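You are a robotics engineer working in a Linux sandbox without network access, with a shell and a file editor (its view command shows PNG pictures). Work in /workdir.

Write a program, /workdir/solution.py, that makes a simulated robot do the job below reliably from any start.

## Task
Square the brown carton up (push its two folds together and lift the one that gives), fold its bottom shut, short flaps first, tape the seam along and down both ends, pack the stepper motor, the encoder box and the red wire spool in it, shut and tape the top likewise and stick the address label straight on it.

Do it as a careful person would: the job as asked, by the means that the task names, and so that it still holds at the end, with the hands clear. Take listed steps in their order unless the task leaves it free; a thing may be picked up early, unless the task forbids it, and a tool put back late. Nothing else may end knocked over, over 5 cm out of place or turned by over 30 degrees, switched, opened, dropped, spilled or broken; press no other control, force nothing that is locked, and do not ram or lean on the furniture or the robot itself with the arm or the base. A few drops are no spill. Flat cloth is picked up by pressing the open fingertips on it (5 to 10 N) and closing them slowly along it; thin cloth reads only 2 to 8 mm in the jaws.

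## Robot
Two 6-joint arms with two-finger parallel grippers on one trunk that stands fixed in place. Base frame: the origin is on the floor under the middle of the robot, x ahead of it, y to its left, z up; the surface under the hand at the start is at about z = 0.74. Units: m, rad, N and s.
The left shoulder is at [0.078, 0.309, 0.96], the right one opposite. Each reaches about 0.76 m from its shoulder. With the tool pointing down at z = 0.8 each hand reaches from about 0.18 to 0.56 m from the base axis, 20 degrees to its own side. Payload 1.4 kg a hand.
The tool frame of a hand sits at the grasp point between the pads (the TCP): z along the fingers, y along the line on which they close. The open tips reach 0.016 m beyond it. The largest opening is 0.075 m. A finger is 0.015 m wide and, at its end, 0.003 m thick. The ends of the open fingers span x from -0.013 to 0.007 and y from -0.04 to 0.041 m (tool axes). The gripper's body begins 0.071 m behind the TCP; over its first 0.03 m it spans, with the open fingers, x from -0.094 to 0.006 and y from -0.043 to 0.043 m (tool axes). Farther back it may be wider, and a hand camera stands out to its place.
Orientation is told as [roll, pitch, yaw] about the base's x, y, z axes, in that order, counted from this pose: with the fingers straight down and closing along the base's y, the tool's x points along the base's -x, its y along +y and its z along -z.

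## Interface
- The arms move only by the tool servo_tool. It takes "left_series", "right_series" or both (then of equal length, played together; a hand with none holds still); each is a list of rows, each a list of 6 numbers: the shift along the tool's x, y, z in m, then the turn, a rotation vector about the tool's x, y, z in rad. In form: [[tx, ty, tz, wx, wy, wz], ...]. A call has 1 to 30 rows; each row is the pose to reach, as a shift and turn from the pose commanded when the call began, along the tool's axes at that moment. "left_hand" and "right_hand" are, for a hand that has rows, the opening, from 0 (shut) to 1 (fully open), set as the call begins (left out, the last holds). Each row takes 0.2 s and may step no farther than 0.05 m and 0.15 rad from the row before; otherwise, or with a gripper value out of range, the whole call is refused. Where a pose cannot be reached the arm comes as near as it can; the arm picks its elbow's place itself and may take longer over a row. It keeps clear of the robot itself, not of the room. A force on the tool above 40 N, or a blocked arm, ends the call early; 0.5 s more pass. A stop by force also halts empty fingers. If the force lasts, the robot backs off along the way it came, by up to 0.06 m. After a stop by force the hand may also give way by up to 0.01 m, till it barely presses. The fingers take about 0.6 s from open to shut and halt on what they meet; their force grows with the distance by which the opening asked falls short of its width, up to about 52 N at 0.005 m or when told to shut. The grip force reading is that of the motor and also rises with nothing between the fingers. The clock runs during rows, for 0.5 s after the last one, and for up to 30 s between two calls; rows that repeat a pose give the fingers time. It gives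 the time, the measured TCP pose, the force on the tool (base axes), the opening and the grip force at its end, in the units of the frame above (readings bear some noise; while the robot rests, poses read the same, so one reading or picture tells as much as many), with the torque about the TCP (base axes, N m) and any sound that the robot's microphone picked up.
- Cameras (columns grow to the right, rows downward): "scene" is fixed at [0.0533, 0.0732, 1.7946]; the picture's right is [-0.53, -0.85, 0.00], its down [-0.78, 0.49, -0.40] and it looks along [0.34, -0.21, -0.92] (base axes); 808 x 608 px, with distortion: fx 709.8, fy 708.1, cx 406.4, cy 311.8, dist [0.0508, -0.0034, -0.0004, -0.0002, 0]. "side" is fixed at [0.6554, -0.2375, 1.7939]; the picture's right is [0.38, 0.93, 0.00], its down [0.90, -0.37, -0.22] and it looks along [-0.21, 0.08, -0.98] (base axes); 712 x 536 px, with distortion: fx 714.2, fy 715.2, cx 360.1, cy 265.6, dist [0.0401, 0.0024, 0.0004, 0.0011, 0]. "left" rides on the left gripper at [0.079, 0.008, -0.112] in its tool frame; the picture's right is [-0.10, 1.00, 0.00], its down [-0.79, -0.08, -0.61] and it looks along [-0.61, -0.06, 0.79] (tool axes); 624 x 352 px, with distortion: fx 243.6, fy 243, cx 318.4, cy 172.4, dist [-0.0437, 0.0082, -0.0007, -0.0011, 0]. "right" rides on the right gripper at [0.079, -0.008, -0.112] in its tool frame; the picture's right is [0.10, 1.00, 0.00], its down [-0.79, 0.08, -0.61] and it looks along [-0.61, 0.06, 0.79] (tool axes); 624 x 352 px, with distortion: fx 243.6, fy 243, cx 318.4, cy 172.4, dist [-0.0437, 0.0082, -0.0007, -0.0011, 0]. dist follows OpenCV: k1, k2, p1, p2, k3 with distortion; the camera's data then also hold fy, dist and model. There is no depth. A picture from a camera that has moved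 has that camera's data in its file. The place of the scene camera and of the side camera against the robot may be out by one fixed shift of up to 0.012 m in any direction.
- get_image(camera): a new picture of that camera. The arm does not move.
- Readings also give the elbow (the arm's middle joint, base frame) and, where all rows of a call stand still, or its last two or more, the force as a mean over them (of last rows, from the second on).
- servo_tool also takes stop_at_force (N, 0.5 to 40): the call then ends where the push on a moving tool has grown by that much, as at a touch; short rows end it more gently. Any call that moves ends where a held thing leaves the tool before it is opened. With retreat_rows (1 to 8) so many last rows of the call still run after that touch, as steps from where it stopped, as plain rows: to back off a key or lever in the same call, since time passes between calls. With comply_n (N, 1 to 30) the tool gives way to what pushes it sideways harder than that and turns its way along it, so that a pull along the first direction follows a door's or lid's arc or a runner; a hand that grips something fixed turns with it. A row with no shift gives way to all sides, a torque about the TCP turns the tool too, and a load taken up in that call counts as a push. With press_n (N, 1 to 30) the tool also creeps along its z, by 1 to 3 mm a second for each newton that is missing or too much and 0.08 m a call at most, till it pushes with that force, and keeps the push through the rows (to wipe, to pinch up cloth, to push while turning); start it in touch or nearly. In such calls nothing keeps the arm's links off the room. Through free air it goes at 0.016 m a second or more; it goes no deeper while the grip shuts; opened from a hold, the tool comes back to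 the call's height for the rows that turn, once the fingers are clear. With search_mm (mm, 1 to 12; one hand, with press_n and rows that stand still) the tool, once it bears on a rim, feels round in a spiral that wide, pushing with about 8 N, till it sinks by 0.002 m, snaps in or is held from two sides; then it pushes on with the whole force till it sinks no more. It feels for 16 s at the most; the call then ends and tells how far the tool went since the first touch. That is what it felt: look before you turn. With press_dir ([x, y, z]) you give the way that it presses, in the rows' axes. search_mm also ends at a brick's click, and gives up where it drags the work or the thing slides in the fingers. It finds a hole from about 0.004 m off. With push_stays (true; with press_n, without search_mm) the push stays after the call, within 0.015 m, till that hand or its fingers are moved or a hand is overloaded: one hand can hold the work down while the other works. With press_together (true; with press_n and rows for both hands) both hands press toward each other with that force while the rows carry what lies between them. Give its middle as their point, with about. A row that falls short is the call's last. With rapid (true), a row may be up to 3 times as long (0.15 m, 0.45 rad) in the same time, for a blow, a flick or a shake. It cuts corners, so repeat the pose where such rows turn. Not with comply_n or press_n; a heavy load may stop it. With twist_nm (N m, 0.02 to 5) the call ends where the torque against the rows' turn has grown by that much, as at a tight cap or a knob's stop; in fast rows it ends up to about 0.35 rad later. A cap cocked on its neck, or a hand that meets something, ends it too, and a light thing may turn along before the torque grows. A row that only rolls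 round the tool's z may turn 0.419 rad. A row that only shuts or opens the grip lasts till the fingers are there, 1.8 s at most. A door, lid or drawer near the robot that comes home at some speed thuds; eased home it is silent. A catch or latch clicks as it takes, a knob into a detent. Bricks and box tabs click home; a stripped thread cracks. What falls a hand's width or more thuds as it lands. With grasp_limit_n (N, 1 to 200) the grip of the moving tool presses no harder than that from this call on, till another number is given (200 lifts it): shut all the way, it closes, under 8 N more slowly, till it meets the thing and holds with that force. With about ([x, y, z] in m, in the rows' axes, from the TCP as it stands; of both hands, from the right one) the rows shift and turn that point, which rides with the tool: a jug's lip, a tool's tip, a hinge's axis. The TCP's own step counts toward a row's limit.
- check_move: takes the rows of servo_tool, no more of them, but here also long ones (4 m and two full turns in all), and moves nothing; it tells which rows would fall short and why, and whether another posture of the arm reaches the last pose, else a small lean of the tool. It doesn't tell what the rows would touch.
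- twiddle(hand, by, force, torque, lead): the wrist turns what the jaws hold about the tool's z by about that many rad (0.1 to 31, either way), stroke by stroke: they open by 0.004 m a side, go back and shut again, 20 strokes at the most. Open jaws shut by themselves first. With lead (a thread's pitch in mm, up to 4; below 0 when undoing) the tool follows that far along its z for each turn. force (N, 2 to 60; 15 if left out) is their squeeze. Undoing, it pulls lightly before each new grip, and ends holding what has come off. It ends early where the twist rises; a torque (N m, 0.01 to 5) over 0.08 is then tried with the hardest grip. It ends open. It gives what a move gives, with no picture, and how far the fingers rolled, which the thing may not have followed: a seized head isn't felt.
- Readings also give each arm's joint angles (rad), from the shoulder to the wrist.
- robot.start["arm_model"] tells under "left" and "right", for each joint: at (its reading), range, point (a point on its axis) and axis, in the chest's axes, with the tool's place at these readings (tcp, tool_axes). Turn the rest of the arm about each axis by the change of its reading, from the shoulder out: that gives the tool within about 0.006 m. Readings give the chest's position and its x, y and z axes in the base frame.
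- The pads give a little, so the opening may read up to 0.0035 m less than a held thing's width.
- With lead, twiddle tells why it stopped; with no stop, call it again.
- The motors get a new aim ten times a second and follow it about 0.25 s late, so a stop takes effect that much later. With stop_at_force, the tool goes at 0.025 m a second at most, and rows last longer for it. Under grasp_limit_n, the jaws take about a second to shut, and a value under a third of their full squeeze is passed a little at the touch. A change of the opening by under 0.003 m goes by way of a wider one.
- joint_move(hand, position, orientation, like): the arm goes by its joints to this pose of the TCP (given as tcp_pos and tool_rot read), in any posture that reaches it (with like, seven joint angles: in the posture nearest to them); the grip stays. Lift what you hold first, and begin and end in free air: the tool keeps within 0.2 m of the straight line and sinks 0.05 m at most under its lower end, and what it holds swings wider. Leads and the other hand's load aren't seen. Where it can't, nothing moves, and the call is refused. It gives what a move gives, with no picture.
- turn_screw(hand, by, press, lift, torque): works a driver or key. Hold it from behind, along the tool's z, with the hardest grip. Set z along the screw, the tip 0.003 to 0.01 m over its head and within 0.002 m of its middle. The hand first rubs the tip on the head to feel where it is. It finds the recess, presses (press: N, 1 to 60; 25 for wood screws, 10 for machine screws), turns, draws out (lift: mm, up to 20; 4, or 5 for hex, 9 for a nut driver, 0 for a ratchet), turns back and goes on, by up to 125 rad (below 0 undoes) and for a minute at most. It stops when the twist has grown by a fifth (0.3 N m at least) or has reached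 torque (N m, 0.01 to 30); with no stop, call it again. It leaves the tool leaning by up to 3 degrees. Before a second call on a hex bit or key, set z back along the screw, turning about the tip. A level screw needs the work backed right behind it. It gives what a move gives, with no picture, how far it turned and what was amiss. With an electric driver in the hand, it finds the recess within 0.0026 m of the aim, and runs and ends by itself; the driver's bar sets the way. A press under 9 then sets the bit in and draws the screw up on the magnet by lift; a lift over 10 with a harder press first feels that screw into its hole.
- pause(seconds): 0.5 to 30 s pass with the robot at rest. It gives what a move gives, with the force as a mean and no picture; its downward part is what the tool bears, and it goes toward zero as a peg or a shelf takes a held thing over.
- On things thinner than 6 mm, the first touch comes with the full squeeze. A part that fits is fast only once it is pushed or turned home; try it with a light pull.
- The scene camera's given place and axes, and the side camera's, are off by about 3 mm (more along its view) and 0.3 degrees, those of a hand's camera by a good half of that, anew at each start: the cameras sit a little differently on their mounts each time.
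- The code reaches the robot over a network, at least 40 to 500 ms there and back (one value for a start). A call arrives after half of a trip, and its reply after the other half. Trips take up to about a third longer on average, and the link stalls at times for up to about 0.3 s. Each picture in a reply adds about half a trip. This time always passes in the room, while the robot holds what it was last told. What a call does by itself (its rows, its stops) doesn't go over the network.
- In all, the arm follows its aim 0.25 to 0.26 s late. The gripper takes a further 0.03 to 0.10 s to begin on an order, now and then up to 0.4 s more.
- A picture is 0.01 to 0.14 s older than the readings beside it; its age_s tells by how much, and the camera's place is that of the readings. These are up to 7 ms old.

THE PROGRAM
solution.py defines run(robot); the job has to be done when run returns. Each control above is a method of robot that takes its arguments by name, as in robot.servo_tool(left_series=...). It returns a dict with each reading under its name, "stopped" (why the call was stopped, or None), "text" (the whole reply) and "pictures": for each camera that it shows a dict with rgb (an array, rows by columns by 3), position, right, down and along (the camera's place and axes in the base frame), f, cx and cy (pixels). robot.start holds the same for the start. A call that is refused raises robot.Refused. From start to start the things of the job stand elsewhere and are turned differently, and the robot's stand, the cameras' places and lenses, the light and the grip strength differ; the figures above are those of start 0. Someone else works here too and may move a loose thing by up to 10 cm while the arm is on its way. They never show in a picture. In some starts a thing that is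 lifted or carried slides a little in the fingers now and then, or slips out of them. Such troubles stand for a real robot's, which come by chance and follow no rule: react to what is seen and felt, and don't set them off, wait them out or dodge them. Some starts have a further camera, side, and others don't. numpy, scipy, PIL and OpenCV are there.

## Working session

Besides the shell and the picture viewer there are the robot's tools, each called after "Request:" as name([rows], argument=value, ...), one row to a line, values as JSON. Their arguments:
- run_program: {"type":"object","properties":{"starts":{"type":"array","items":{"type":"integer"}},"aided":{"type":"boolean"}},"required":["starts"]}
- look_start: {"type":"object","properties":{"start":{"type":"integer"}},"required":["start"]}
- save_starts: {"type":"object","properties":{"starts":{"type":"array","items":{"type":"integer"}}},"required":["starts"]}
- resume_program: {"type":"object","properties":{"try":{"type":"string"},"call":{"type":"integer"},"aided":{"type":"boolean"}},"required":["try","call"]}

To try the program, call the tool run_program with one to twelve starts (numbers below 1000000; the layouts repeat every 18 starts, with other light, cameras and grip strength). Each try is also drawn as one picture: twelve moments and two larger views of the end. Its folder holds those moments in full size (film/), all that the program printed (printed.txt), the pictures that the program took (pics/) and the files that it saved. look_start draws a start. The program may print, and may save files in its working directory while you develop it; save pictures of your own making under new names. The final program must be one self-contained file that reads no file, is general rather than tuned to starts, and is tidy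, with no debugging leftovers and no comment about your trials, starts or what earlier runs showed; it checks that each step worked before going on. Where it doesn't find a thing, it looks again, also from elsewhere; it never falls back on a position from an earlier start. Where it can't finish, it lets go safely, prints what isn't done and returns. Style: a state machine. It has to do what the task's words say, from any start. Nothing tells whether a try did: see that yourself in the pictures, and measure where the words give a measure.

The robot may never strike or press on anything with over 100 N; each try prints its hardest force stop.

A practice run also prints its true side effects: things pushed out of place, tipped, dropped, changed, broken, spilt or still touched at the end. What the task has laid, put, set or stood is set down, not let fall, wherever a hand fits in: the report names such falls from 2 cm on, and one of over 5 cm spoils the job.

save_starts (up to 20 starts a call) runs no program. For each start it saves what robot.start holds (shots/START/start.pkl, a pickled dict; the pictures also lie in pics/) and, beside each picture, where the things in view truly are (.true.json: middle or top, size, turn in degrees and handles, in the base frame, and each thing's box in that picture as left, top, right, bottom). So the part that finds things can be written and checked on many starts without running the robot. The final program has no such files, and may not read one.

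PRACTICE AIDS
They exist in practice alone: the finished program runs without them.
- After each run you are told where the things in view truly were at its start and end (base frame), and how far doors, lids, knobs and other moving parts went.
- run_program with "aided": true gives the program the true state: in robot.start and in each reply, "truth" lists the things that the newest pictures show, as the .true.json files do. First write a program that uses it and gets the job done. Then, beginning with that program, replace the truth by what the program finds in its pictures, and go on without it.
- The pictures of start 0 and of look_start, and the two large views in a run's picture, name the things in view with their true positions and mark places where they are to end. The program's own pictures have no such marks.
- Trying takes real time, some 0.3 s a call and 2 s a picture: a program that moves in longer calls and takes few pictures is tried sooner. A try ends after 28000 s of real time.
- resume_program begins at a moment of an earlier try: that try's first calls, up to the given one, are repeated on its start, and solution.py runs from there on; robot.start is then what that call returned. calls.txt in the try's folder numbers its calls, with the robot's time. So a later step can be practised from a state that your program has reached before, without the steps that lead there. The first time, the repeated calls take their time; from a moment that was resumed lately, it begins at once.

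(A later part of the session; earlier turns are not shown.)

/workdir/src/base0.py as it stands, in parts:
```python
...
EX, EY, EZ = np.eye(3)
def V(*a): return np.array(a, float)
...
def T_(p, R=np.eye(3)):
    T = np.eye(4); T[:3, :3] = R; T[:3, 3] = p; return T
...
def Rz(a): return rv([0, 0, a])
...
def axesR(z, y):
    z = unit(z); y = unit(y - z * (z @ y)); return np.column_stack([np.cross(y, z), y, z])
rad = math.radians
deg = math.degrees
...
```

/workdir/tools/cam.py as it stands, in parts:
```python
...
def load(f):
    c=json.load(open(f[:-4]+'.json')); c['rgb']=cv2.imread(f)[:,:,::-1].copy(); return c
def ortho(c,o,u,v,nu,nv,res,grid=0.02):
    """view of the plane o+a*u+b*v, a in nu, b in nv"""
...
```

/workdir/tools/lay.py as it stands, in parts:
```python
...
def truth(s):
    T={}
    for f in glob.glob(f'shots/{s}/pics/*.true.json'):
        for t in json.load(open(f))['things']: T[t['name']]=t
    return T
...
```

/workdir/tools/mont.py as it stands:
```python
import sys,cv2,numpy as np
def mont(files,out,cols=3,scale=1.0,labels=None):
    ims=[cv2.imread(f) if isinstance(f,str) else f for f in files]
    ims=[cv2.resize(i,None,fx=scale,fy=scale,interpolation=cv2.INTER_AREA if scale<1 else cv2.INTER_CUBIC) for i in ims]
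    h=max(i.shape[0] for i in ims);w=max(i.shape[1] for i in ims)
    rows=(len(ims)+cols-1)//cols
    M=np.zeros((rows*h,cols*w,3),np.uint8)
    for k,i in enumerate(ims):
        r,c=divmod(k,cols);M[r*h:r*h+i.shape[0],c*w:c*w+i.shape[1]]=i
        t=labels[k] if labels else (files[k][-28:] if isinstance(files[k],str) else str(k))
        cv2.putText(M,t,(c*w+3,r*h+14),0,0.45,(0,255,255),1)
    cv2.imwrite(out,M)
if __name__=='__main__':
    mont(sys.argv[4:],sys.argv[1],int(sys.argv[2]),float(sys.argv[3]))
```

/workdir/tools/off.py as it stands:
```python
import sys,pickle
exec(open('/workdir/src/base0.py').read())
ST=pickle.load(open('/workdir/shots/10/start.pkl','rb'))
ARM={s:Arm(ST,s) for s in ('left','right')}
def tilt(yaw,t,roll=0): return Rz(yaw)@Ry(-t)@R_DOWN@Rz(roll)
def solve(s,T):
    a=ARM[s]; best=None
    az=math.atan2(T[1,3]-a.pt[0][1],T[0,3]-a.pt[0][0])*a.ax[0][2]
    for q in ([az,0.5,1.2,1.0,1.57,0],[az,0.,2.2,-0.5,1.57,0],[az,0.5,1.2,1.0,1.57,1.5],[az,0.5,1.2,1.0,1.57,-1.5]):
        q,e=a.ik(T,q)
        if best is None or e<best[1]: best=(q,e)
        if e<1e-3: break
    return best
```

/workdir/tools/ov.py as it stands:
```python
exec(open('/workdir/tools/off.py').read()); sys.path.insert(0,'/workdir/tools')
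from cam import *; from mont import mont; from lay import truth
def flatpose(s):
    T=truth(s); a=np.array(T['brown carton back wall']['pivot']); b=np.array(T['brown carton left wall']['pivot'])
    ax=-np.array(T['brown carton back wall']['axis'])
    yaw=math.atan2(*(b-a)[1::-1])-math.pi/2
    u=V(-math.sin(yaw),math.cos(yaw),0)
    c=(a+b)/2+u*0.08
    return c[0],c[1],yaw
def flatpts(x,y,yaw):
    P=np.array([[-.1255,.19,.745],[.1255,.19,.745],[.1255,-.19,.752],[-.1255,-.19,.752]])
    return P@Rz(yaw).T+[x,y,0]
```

```bash
cd /workdir; python3 - <<'EOF'
exec(open('/workdir/tools/ov.py').read())
import os
for s in sorted([int(x) for x in os.listdir('shots')],key=lambda s:(s%18,s)):
    if s%18 not in (10,11,16,4,3,14,7,9,0,13): continue
    d=pickle.load(open(f'shots/{s}/start.pkl','rb')); T=truth(s)
    x,y,yaw=flatpose(s)
    print(s%18,s,'%.3f %.3f %4.0f'%(x,y,deg(yaw)),T['stepper motor']['centre'][:2],'scene',np.round(d['pictures']['scene']['position'],2),'side',np.round(d['pictures']['side']['position'],2),np.round(d['left_tcp_pos'],2),np.round(d['right_tcp_pos'],2))
EOF
```

```text
0 0 0.387 -0.260  -12 [0.262, 0.188] scene [0.05 0.07 1.79] side [ 0.66 -0.24  1.79] [0.28 0.43 0.96] [ 0.3  -0.15  0.97]
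0 500004 0.387 -0.260  -12 [0.262, 0.188] scene [ 0.09 -0.01  1.81] side [0.68 0.26 2.14] [0.28 0.43 0.96] [ 0.32 -0.23  0.97]
3 3 0.422 -0.167   26 [0.44, 0.177] scene [ 0.04 -0.87  1.14] side [ 0.11 -0.2   1.75] [0.31 0.13 1.01] [ 0.31 -0.12  1.  ]
3 2001 0.422 -0.167   26 [0.44, 0.177] scene [ 0.09 -0.84  1.27] side [ 0.48 -0.19  1.79] [0.3  0.15 0.99] [ 0.26 -0.08  0.99]
4 4 0.530 -0.198   19 [0.682, -0.048] scene [-0.08 -1.08  1.27] side [0.28 0.3  1.79] [0.27 0.45 0.97] [ 0.3  -0.14  0.97]
4 22 0.530 -0.198   19 [0.682, -0.049] scene [-0.1  -0.68  1.12] side [0.26 0.28 1.79] [0.27 0.45 0.97] [ 0.29 -0.17  1.  ]
4 700006 0.530 -0.198   19 [0.682, -0.048] scene [ 0.28 -0.87  1.11] side [0.29 0.14 1.83] [0.27 0.45 0.97] [ 0.3  -0.15  0.97]
7 7 0.511 -0.234   37 [0.362, 0.009] scene [ 0.28 -0.92  1.21] side [0.59 0.   1.87] [0.29 0.42 0.97] [ 0.34 -0.2   0.97]
7 40003 0.511 -0.234   37 [0.362, 0.009] scene [ 0.38 -0.96  1.06] side [ 0.28 -0.12  1.86] [0.29 0.42 0.97] [ 0.3  -0.25  0.97]
9 9 0.441 -0.212   -3 [0.292, 0.22] scene [-0.04 -1.21  1.14] side [ 0.49 -0.2   1.79] [0.31 0.13 0.97] [ 0.3  -0.15  0.97]
9 999999 0.441 -0.212   -3 [0.292, 0.22] scene [0.51 0.17 1.87] side [ 0.13 -0.64  1.56] [0.26 0.46 0.97] [ 0.29 -0.16  0.99]
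10 10 0.450 -0.190    0 [0.615, 0.005] scene [-0.05 -1.13  1.21] side [0.58 0.21 2.1 ] [0.3  0.14 1.  ] [ 0.32 -0.11  0.97]
10 28 0.450 -0.190    0 [0.615, 0.005] scene [-0.28 -0.97  1.23] side [0.26 0.21 1.82] [0.26 0.46 0.97] [ 0.29 -0.16  1.01]
10 46 0.450 -0.190    0 [0.615, 0.005] scene [-0.1  -1.12  1.16] side [0.69 0.05 1.74] [0.3  0.16 0.97] [ 0.32 -0.1   0.97]
10 1000 0.450 -0.190    0 [0.615, 0.005] scene [-0.08 -1.09  1.26] side [0.54 0.13 1.76] [0.31 0.13 0.97] [ 0.32 -0.11  0.97]
11 11 0.395 -0.196   89 [0.415, -0.026] scene [ 0.2  -0.93  1.13] side [0.09 0.   1.84] [0.3  0.4  0.97] [ 0.28 -0.18  1.02]
11 29 0.395 -0.196   89 [0.415, -0.026] scene [ 0.02 -1.25  1.14] side [0.06 0.15 1.82] [0.3  0.4  0.97] [ 0.35 -0.25  0.97]
11 47 0.395 -0.196   89 [0.415, -0.026] scene [ 0.17 -0.93  1.07] side [ 0.1  -0.02  1.85] [0.3  0.4  0.97] [ 0.33 -0.32  0.97]
11 600005 0.395 -0.196   89 [0.415, -0.026] scene [ 0.33 -0.95  1.06] side [ 0.11 -0.01  1.85] [0.3  0.4  0.97] [ 0.29 -0.27  1.02]
13 13 0.416 -0.263    3 [0.516, 0.013] scene [-0.29 -1.09  1.35] side [0.65 0.02 1.9 ] [0.29 0.42 0.97] [ 0.28 -0.17  1.01]
14 14 0.423 -0.290   14 [0.295, -0.048] scene [-0.02 -0.84  1.24] side [ 0.66 -0.    1.82] [0.29 0.41 0.97] [ 0.28 -0.19  1.01]
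14 3002 0.423 -0.290   14 [0.295, -0.048] scene [-0.04 -1.23  1.24] side [0.4  0.08 1.85] [0.3  0.41 0.97] [ 0.33 -0.22  0.97]
16 16 0.536 -0.249  -20 [0.453, 0.028] scene [0.26 0.07 1.84] side [ 0.75 -0.26  2.17] [0.28 0.43 1.01] [ 0.33 -0.22  1.  ]
16 34 0.536 -0.249  -20 [0.453, 0.028] scene [0.17 0.06 1.81] side [ 0.77 -0.22  1.81] [0.28 0.43 0.97] [ 0.32 -0.24  1.02]
16 52 0.536 -0.249  -20 [0.453, 0.028] scene [0.43 0.12 1.86] side [-0.07  0.57  1.93] [0.28 0.43 0.97] [ 0.33 -0.21  0.97]
```

```bash
cd /workdir; python3 - <<'EOF'
exec(open('/workdir/tools/ov.py').read())
ims=[]
for s in range(18):
    d=pickle.load(open(f'shots/{s}/start.pkl','rb'))
    c=max((d['pictures'][k] for k in ('scene','side')),key=lambda c:-c['along'][2]+0.3*c['position'][0])
    ims.append(ortho(c,[0,0,0.745],-EY,-EX,(-0.35,0.8),(-0.85,-0.1),0.0025,0.1))
mont(ims,'v/a.png',4)
EOF
```

```text
(no output)
```

View /workdir/v/a.png

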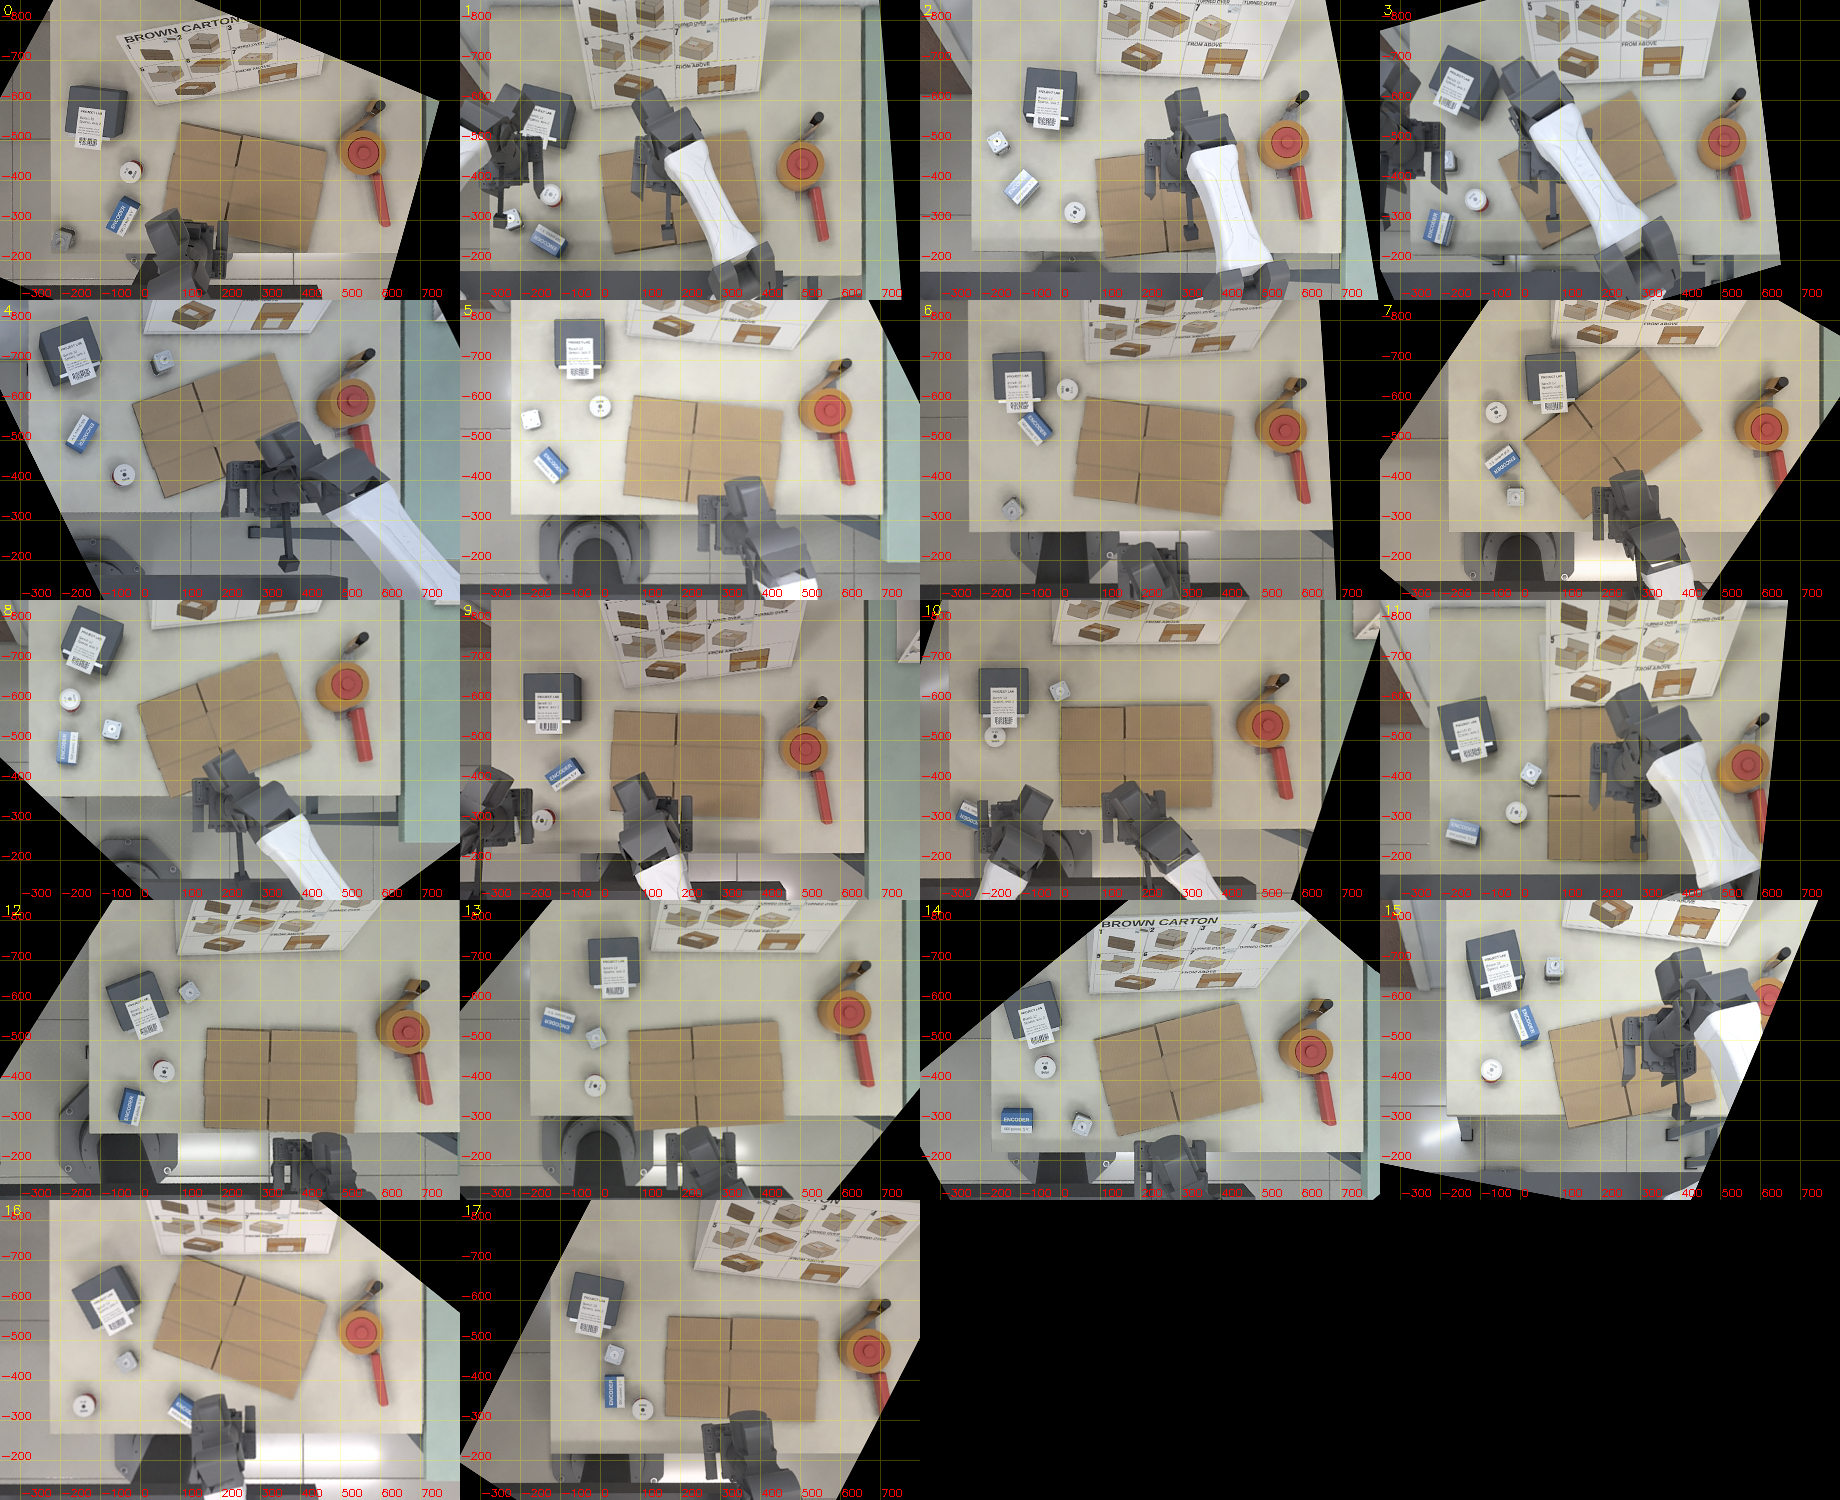

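```bash
cd /workdir
python3 - <<'EOF'
exec(open('/workdir/tools/ov.py').read())
ims=[]
R=Rz(rad(10))
for s,cam,o,z in ((10,'side',(0.494,-0.511),0.795),(1000,'side',(0.494,-0.511),0.795),(16,'scene',(0.494,-0.561),0.795),(16,'side',(0.494,-0.561),0.742)):
    d=pickle.load(open(f'shots/{s}/start.pkl','rb')); c=d['pictures'][cam]; print(c['position'])
    ims.append(ortho(c,[*o,z],R[:,0],-R[:,1],(-0.17,0.17),(-0.08,0.08),0.0004,0.02))
c=load('runs/002_start10/pics/010_right.png'); ims.append(ortho(c,[0.494,-0.511,0.795],R[:,0],-R[:,1],(-0.17,0.17),(-0.08,0.08),0.0004,0.02))
d=pickle.load(open(f'shots/10/start.pkl','rb')); ims.append(ortho(d['pictures']['scene'],V(0.494,-0.511,0.74)-0.03*R[:,1],R[:,0],-EZ,(-0.17,0.17),(-0.12,0.04),0.0004,0.02))
mont(ims,'v/a.png',2)
EOF
```

```text
[0.583 0.207 2.1  ]
[0.537 0.129 1.762]
[0.262 0.074 1.838]
[ 0.747 -0.263  2.175]
```

View /workdir/v/a.png

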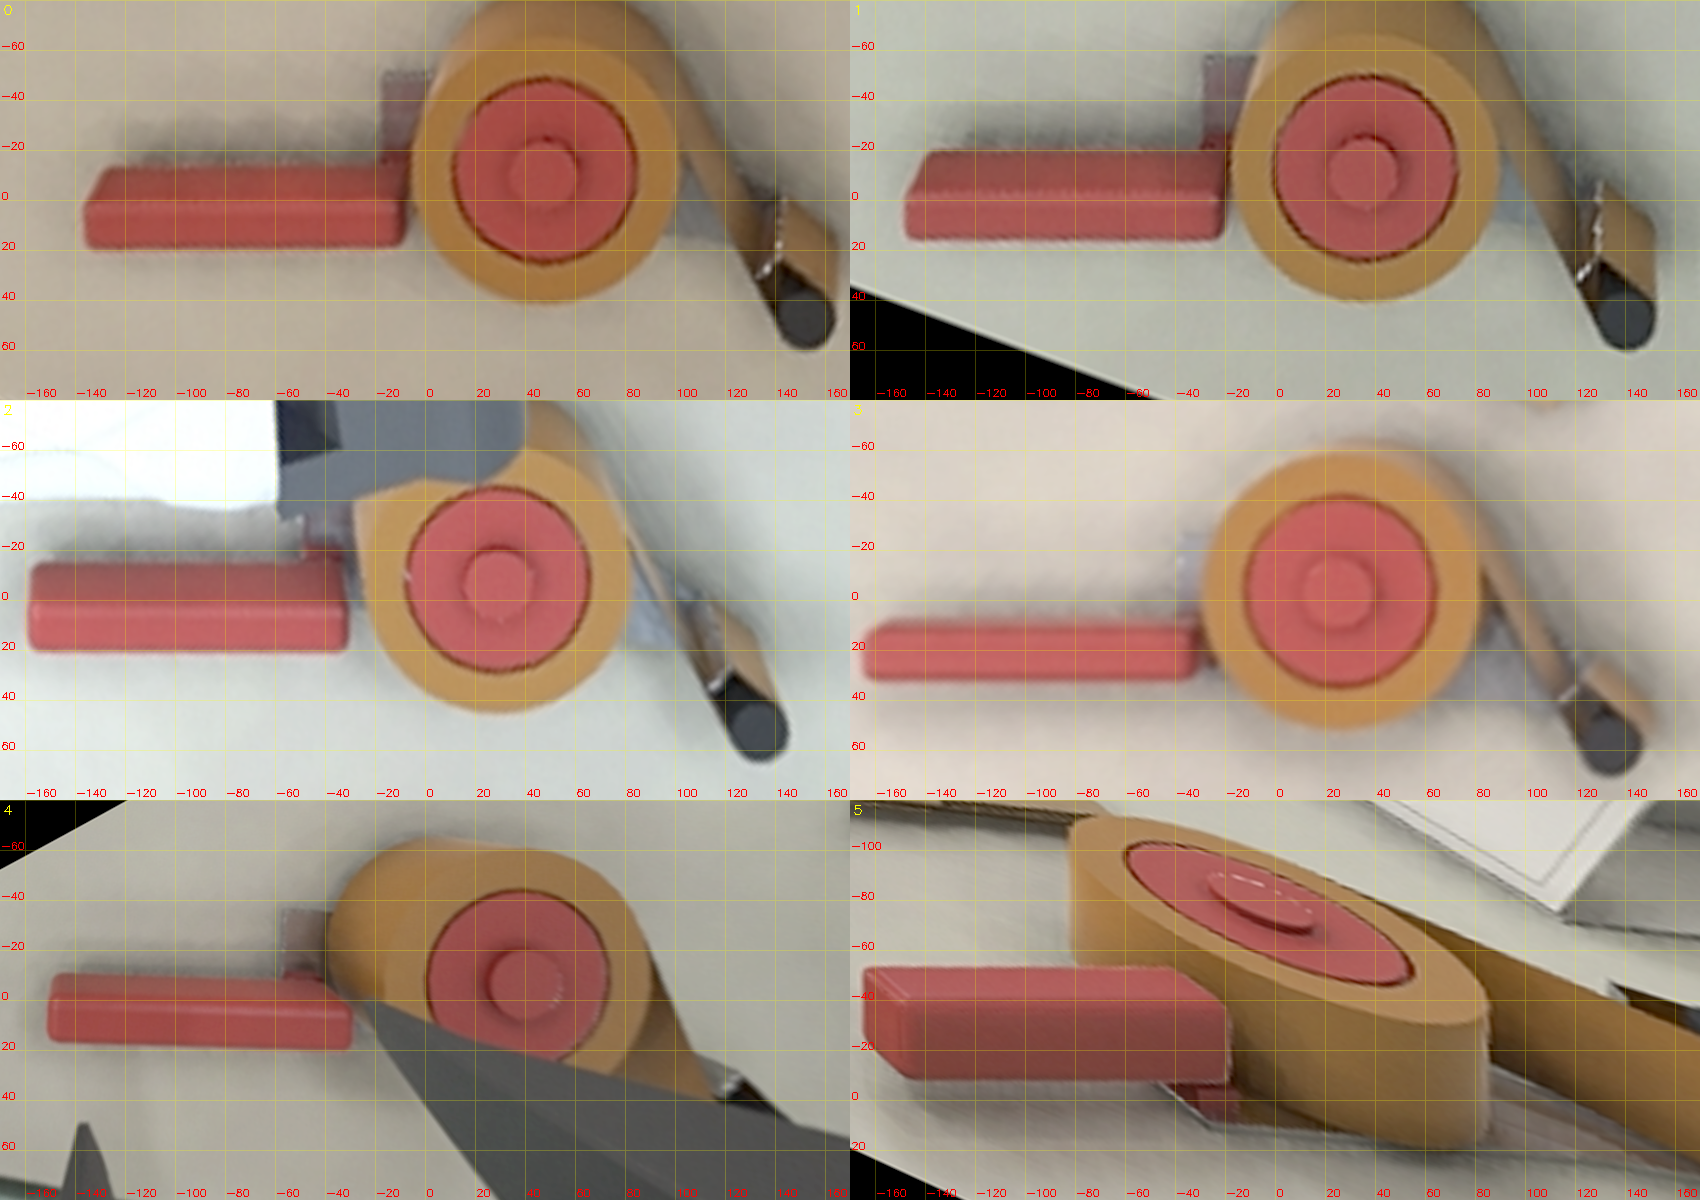

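```bash
cd /workdir
cat > tools/s1.py <<'EOF'
exec(open('/workdir/tools/off.py').read())
ROLLER=V(0.141,-0.0495,0)
def grasp(al,rev,gx=-0.075):
    z=V(math.sin(al),0,-math.cos(al)); return T_(V(gx,-0.017,-0.005),axesR(z,-EY if rev else EY))
def gunpose(c,az,u,z,phi):
    t=V(math.cos(az),math.sin(az),0); gx=-(t*math.cos(phi)+EZ*math.sin(phi)); gy=-t*math.sin(phi)+EZ*math.cos(phi)
    R=np.column_stack([gx,gy,np.cross(gx,gy)]); p=V(c[0],c[1],z)+u*t
    return T_(p-R@ROLLER,R)
def margin(s,T):
    q,e=solve(s,T); a=ARM[s]
    return (min((q-a.lo).min(),(a.hi-q).min()) if e<1e-3 else -1),q
if __name__=='__main__':
  print('pickup')
  for rev in (0,1):
    for al in (-30,-15,0,15,30,45,60):
        print(rev,al,[round(deg(margin('right',T_([x,y,0.769],Rz(rad(10)))@grasp(rad(al),rev))[0])) for x,y in ((0.394,-0.5),(0.594,-0.5),(0.444,-0.66),(0.544,-0.64),(0.494,-0.51))])
  for rev,als in ((0,(15,30,45)),(1,(-15,0,15,30))):
    for al in als:
      s=''
      for az in (60,75,90,105,120,135,150,165,180,195,210):
        ms=[]
        for c in ((0.38,-0.15),(0.5,-0.15)):
          m=9
          for top in (0.918,0.842):
            for u,dz,phi in ((-.125,-.045,80),(-.125,.012,75),(0,.012,55),(.125,.012,35),(.125,-.05,35),(.125,-.05,70)):
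                if m>0: m=min(m,margin('right',gunpose(c,rad(az),u,top+dz,rad(phi))@grasp(rad(al),rev))[0])
          ms.append('%d'%deg(m) if m>0 else '-')
        s+=' %d:%s'%(az,'/'.join(ms))
      print(rev,al,s)
EOF
time python3 tools/s1.py
```

```text
pickup
0 -30 [19, -57, -57, -57, -57]
0 -15 [36, -57, -57, -57, 13]
0 0 [52, -57, 19, -57, 36]
0 15 [58, 39, 37, -57, 55]
0 30 [48, 65, 51, 45, 66]
0 45 [40, 59, 46, 50, 54]
0 60 [33, 49, 31, 37, 41]
1 -30 [-57, -57, -57, -57, -57]
1 -15 [-57, -57, -57, -57, -57]
1 0 [-57, -57, 4, -57, -57]
1 15 [1, -57, 8, -57, -57]
1 30 [5, -57, 11, -57, -57]
1 45 [8, -57, 12, -57, -57]
1 60 [7, -57, 9, -57, -57]
0 15  60:-/- 75:-/- 90:-/- 105:-/- 120:-/- 135:-/- 150:-/- 165:-/- 180:-/- 195:-/- 210:-/-
0 30  60:-/- 75:-/- 90:-/- 105:-/- 120:-/- 135:-/- 150:-/- 165:-/- 180:-/- 195:-/- 210:-/-
0 45  60:-/- 75:-/- 90:-/- 105:-/- 120:-/- 135:-/- 150:-/- 165:-/- 180:-/- 195:-/- 210:-/-
1 -15  60:-/- 75:-/- 90:-/- 105:-/0 120:-/- 135:-/- 150:-/- 165:-/- 180:-/- 195:-/- 210:-/-
1 0  60:-/- 75:7/- 90:8/28 105:12/29 120:12/16 135:2/4 150:-/- 165:-/- 180:-/- 195:-/- 210:-/-
1 15  60:-/- 75:-/- 90:-/- 105:14/26 120:19/36 135:23/30 150:10/9 165:-/- 180:-/- 195:-/- 210:-/-
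1 30  60:-/- 75:-/- 90:-/- 105:-/- 120:16/26 135:19/35 150:22/21 165:10/- 180:-/- 195:-/- 210:-/-
real	0m13.283s
user	0m13.108s
sys	0m0.147s
```

```bash
cd /workdir && ls -la . src exp tools runs && cat mk.sh last.sh
```

```text
.:
total 68
drwxr-xr-x 11 agent agent 4096 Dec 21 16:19 .
drwxr-xr-x 22 root  root  4096 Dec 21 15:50 ..
drwxr-xr-x  2 agent agent 4096 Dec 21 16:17 __pycache__
drwxr-xr-x  2 agent agent 4096 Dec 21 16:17 exp
-rwxr-xr-x  1 agent agent  216 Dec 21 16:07 last.sh
-rwxr-xr-x  1 agent agent   97 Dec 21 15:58 mk.sh
drwxr-xr-x  2 agent agent 4096 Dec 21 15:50 pics
drwxr-xr-x  9 agent agent 4096 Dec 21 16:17 runs
drwxr-xr-x 36 agent agent 4096 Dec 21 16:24 shots
-rw-r--r--  1 agent agent 9015 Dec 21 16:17 solution.py
drwxr-xr-x  2 agent agent 4096 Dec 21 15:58 src
drwxr-xr-x  3 agent agent 4096 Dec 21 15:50 start0
drwxr-xr-x  2 agent agent 4096 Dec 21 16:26 tools
drwxr-xr-x  2 agent agent 4096 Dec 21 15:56 v

exp:
total 36
drwxr-xr-x  2 agent agent 4096 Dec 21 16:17 .
drwxr-xr-x 11 agent agent 4096 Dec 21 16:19 ..
-rw-r--r--  1 agent agent  923 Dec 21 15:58 e1.py
-rw-r--r--  1 agent agent 1107 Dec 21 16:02 e2.py
-rw-r--r--  1 agent agent  618 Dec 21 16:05 e3.py
-rw-r--r--  1 agent agent  779 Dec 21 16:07 e4.py
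-rw-r--r--  1 agent agent 1339 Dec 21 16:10 e5.py
-rw-r--r--  1 agent agent 1508 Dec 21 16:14 e6.py
-rw-r--r--  1 agent agent 1200 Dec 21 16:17 e7.py

runs:
total 36
drwxr-xr-x  9 agent agent 4096 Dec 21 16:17 .
drwxr-xr-x 11 agent agent 4096 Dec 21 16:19 ..
drwxr-xr-x  4 agent agent 4096 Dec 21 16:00 002_start10
drwxr-xr-x  4 agent agent 4096 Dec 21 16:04 003_start10
drwxr-xr-x  4 agent agent 4096 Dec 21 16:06 004_start10
drwxr-xr-x  4 agent agent 4096 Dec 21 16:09 005_start10
drwxr-xr-x  4 agent agent 4096 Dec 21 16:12 006_start10
drwxr-xr-x  4 agent agent 4096 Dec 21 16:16 007_start10
drwxr-xr-x  4 agent agent 4096 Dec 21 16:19 008_start10

src:
total 16
drwxr-xr-x  2 agent agent 4096 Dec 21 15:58 .
drwxr-xr-x 11 agent agent 4096 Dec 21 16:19 ..
-rw-r--r--  1 agent agent 7815 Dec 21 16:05 base0.py

tools:
total 32
drwxr-xr-x  2 agent agent 4096 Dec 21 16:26 .
drwxr-xr-x 11 agent agent 4096 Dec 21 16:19 ..
-rw-r--r--  1 agent agent 1733 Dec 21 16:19 cam.py
-rw-r--r--  1 agent agent 1130 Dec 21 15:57 lay.py
-rw-r--r--  1 agent agent  780 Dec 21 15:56 mont.py
-rw-r--r--  1 agent agent  559 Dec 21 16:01 off.py
-rw-r--r--  1 agent agent  603 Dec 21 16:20 ov.py
-rw-r--r--  1 agent agent 1424 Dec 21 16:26 s1.py
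#!/bin/bash
cd /workdir; cat "$@" > solution.py; python3 -m py_compile solution.py && echo built
#!/bin/bash
# last.sh cols scale : montage of the newest run's own pictures
cd /workdir; date; d=$(ls -d runs/* | tail -1); echo $d; python3 tools/mont.py v/a.png ${1:-3} ${2:-0.7} $(ls $d/pics/*.png | grep -v 000_)
```

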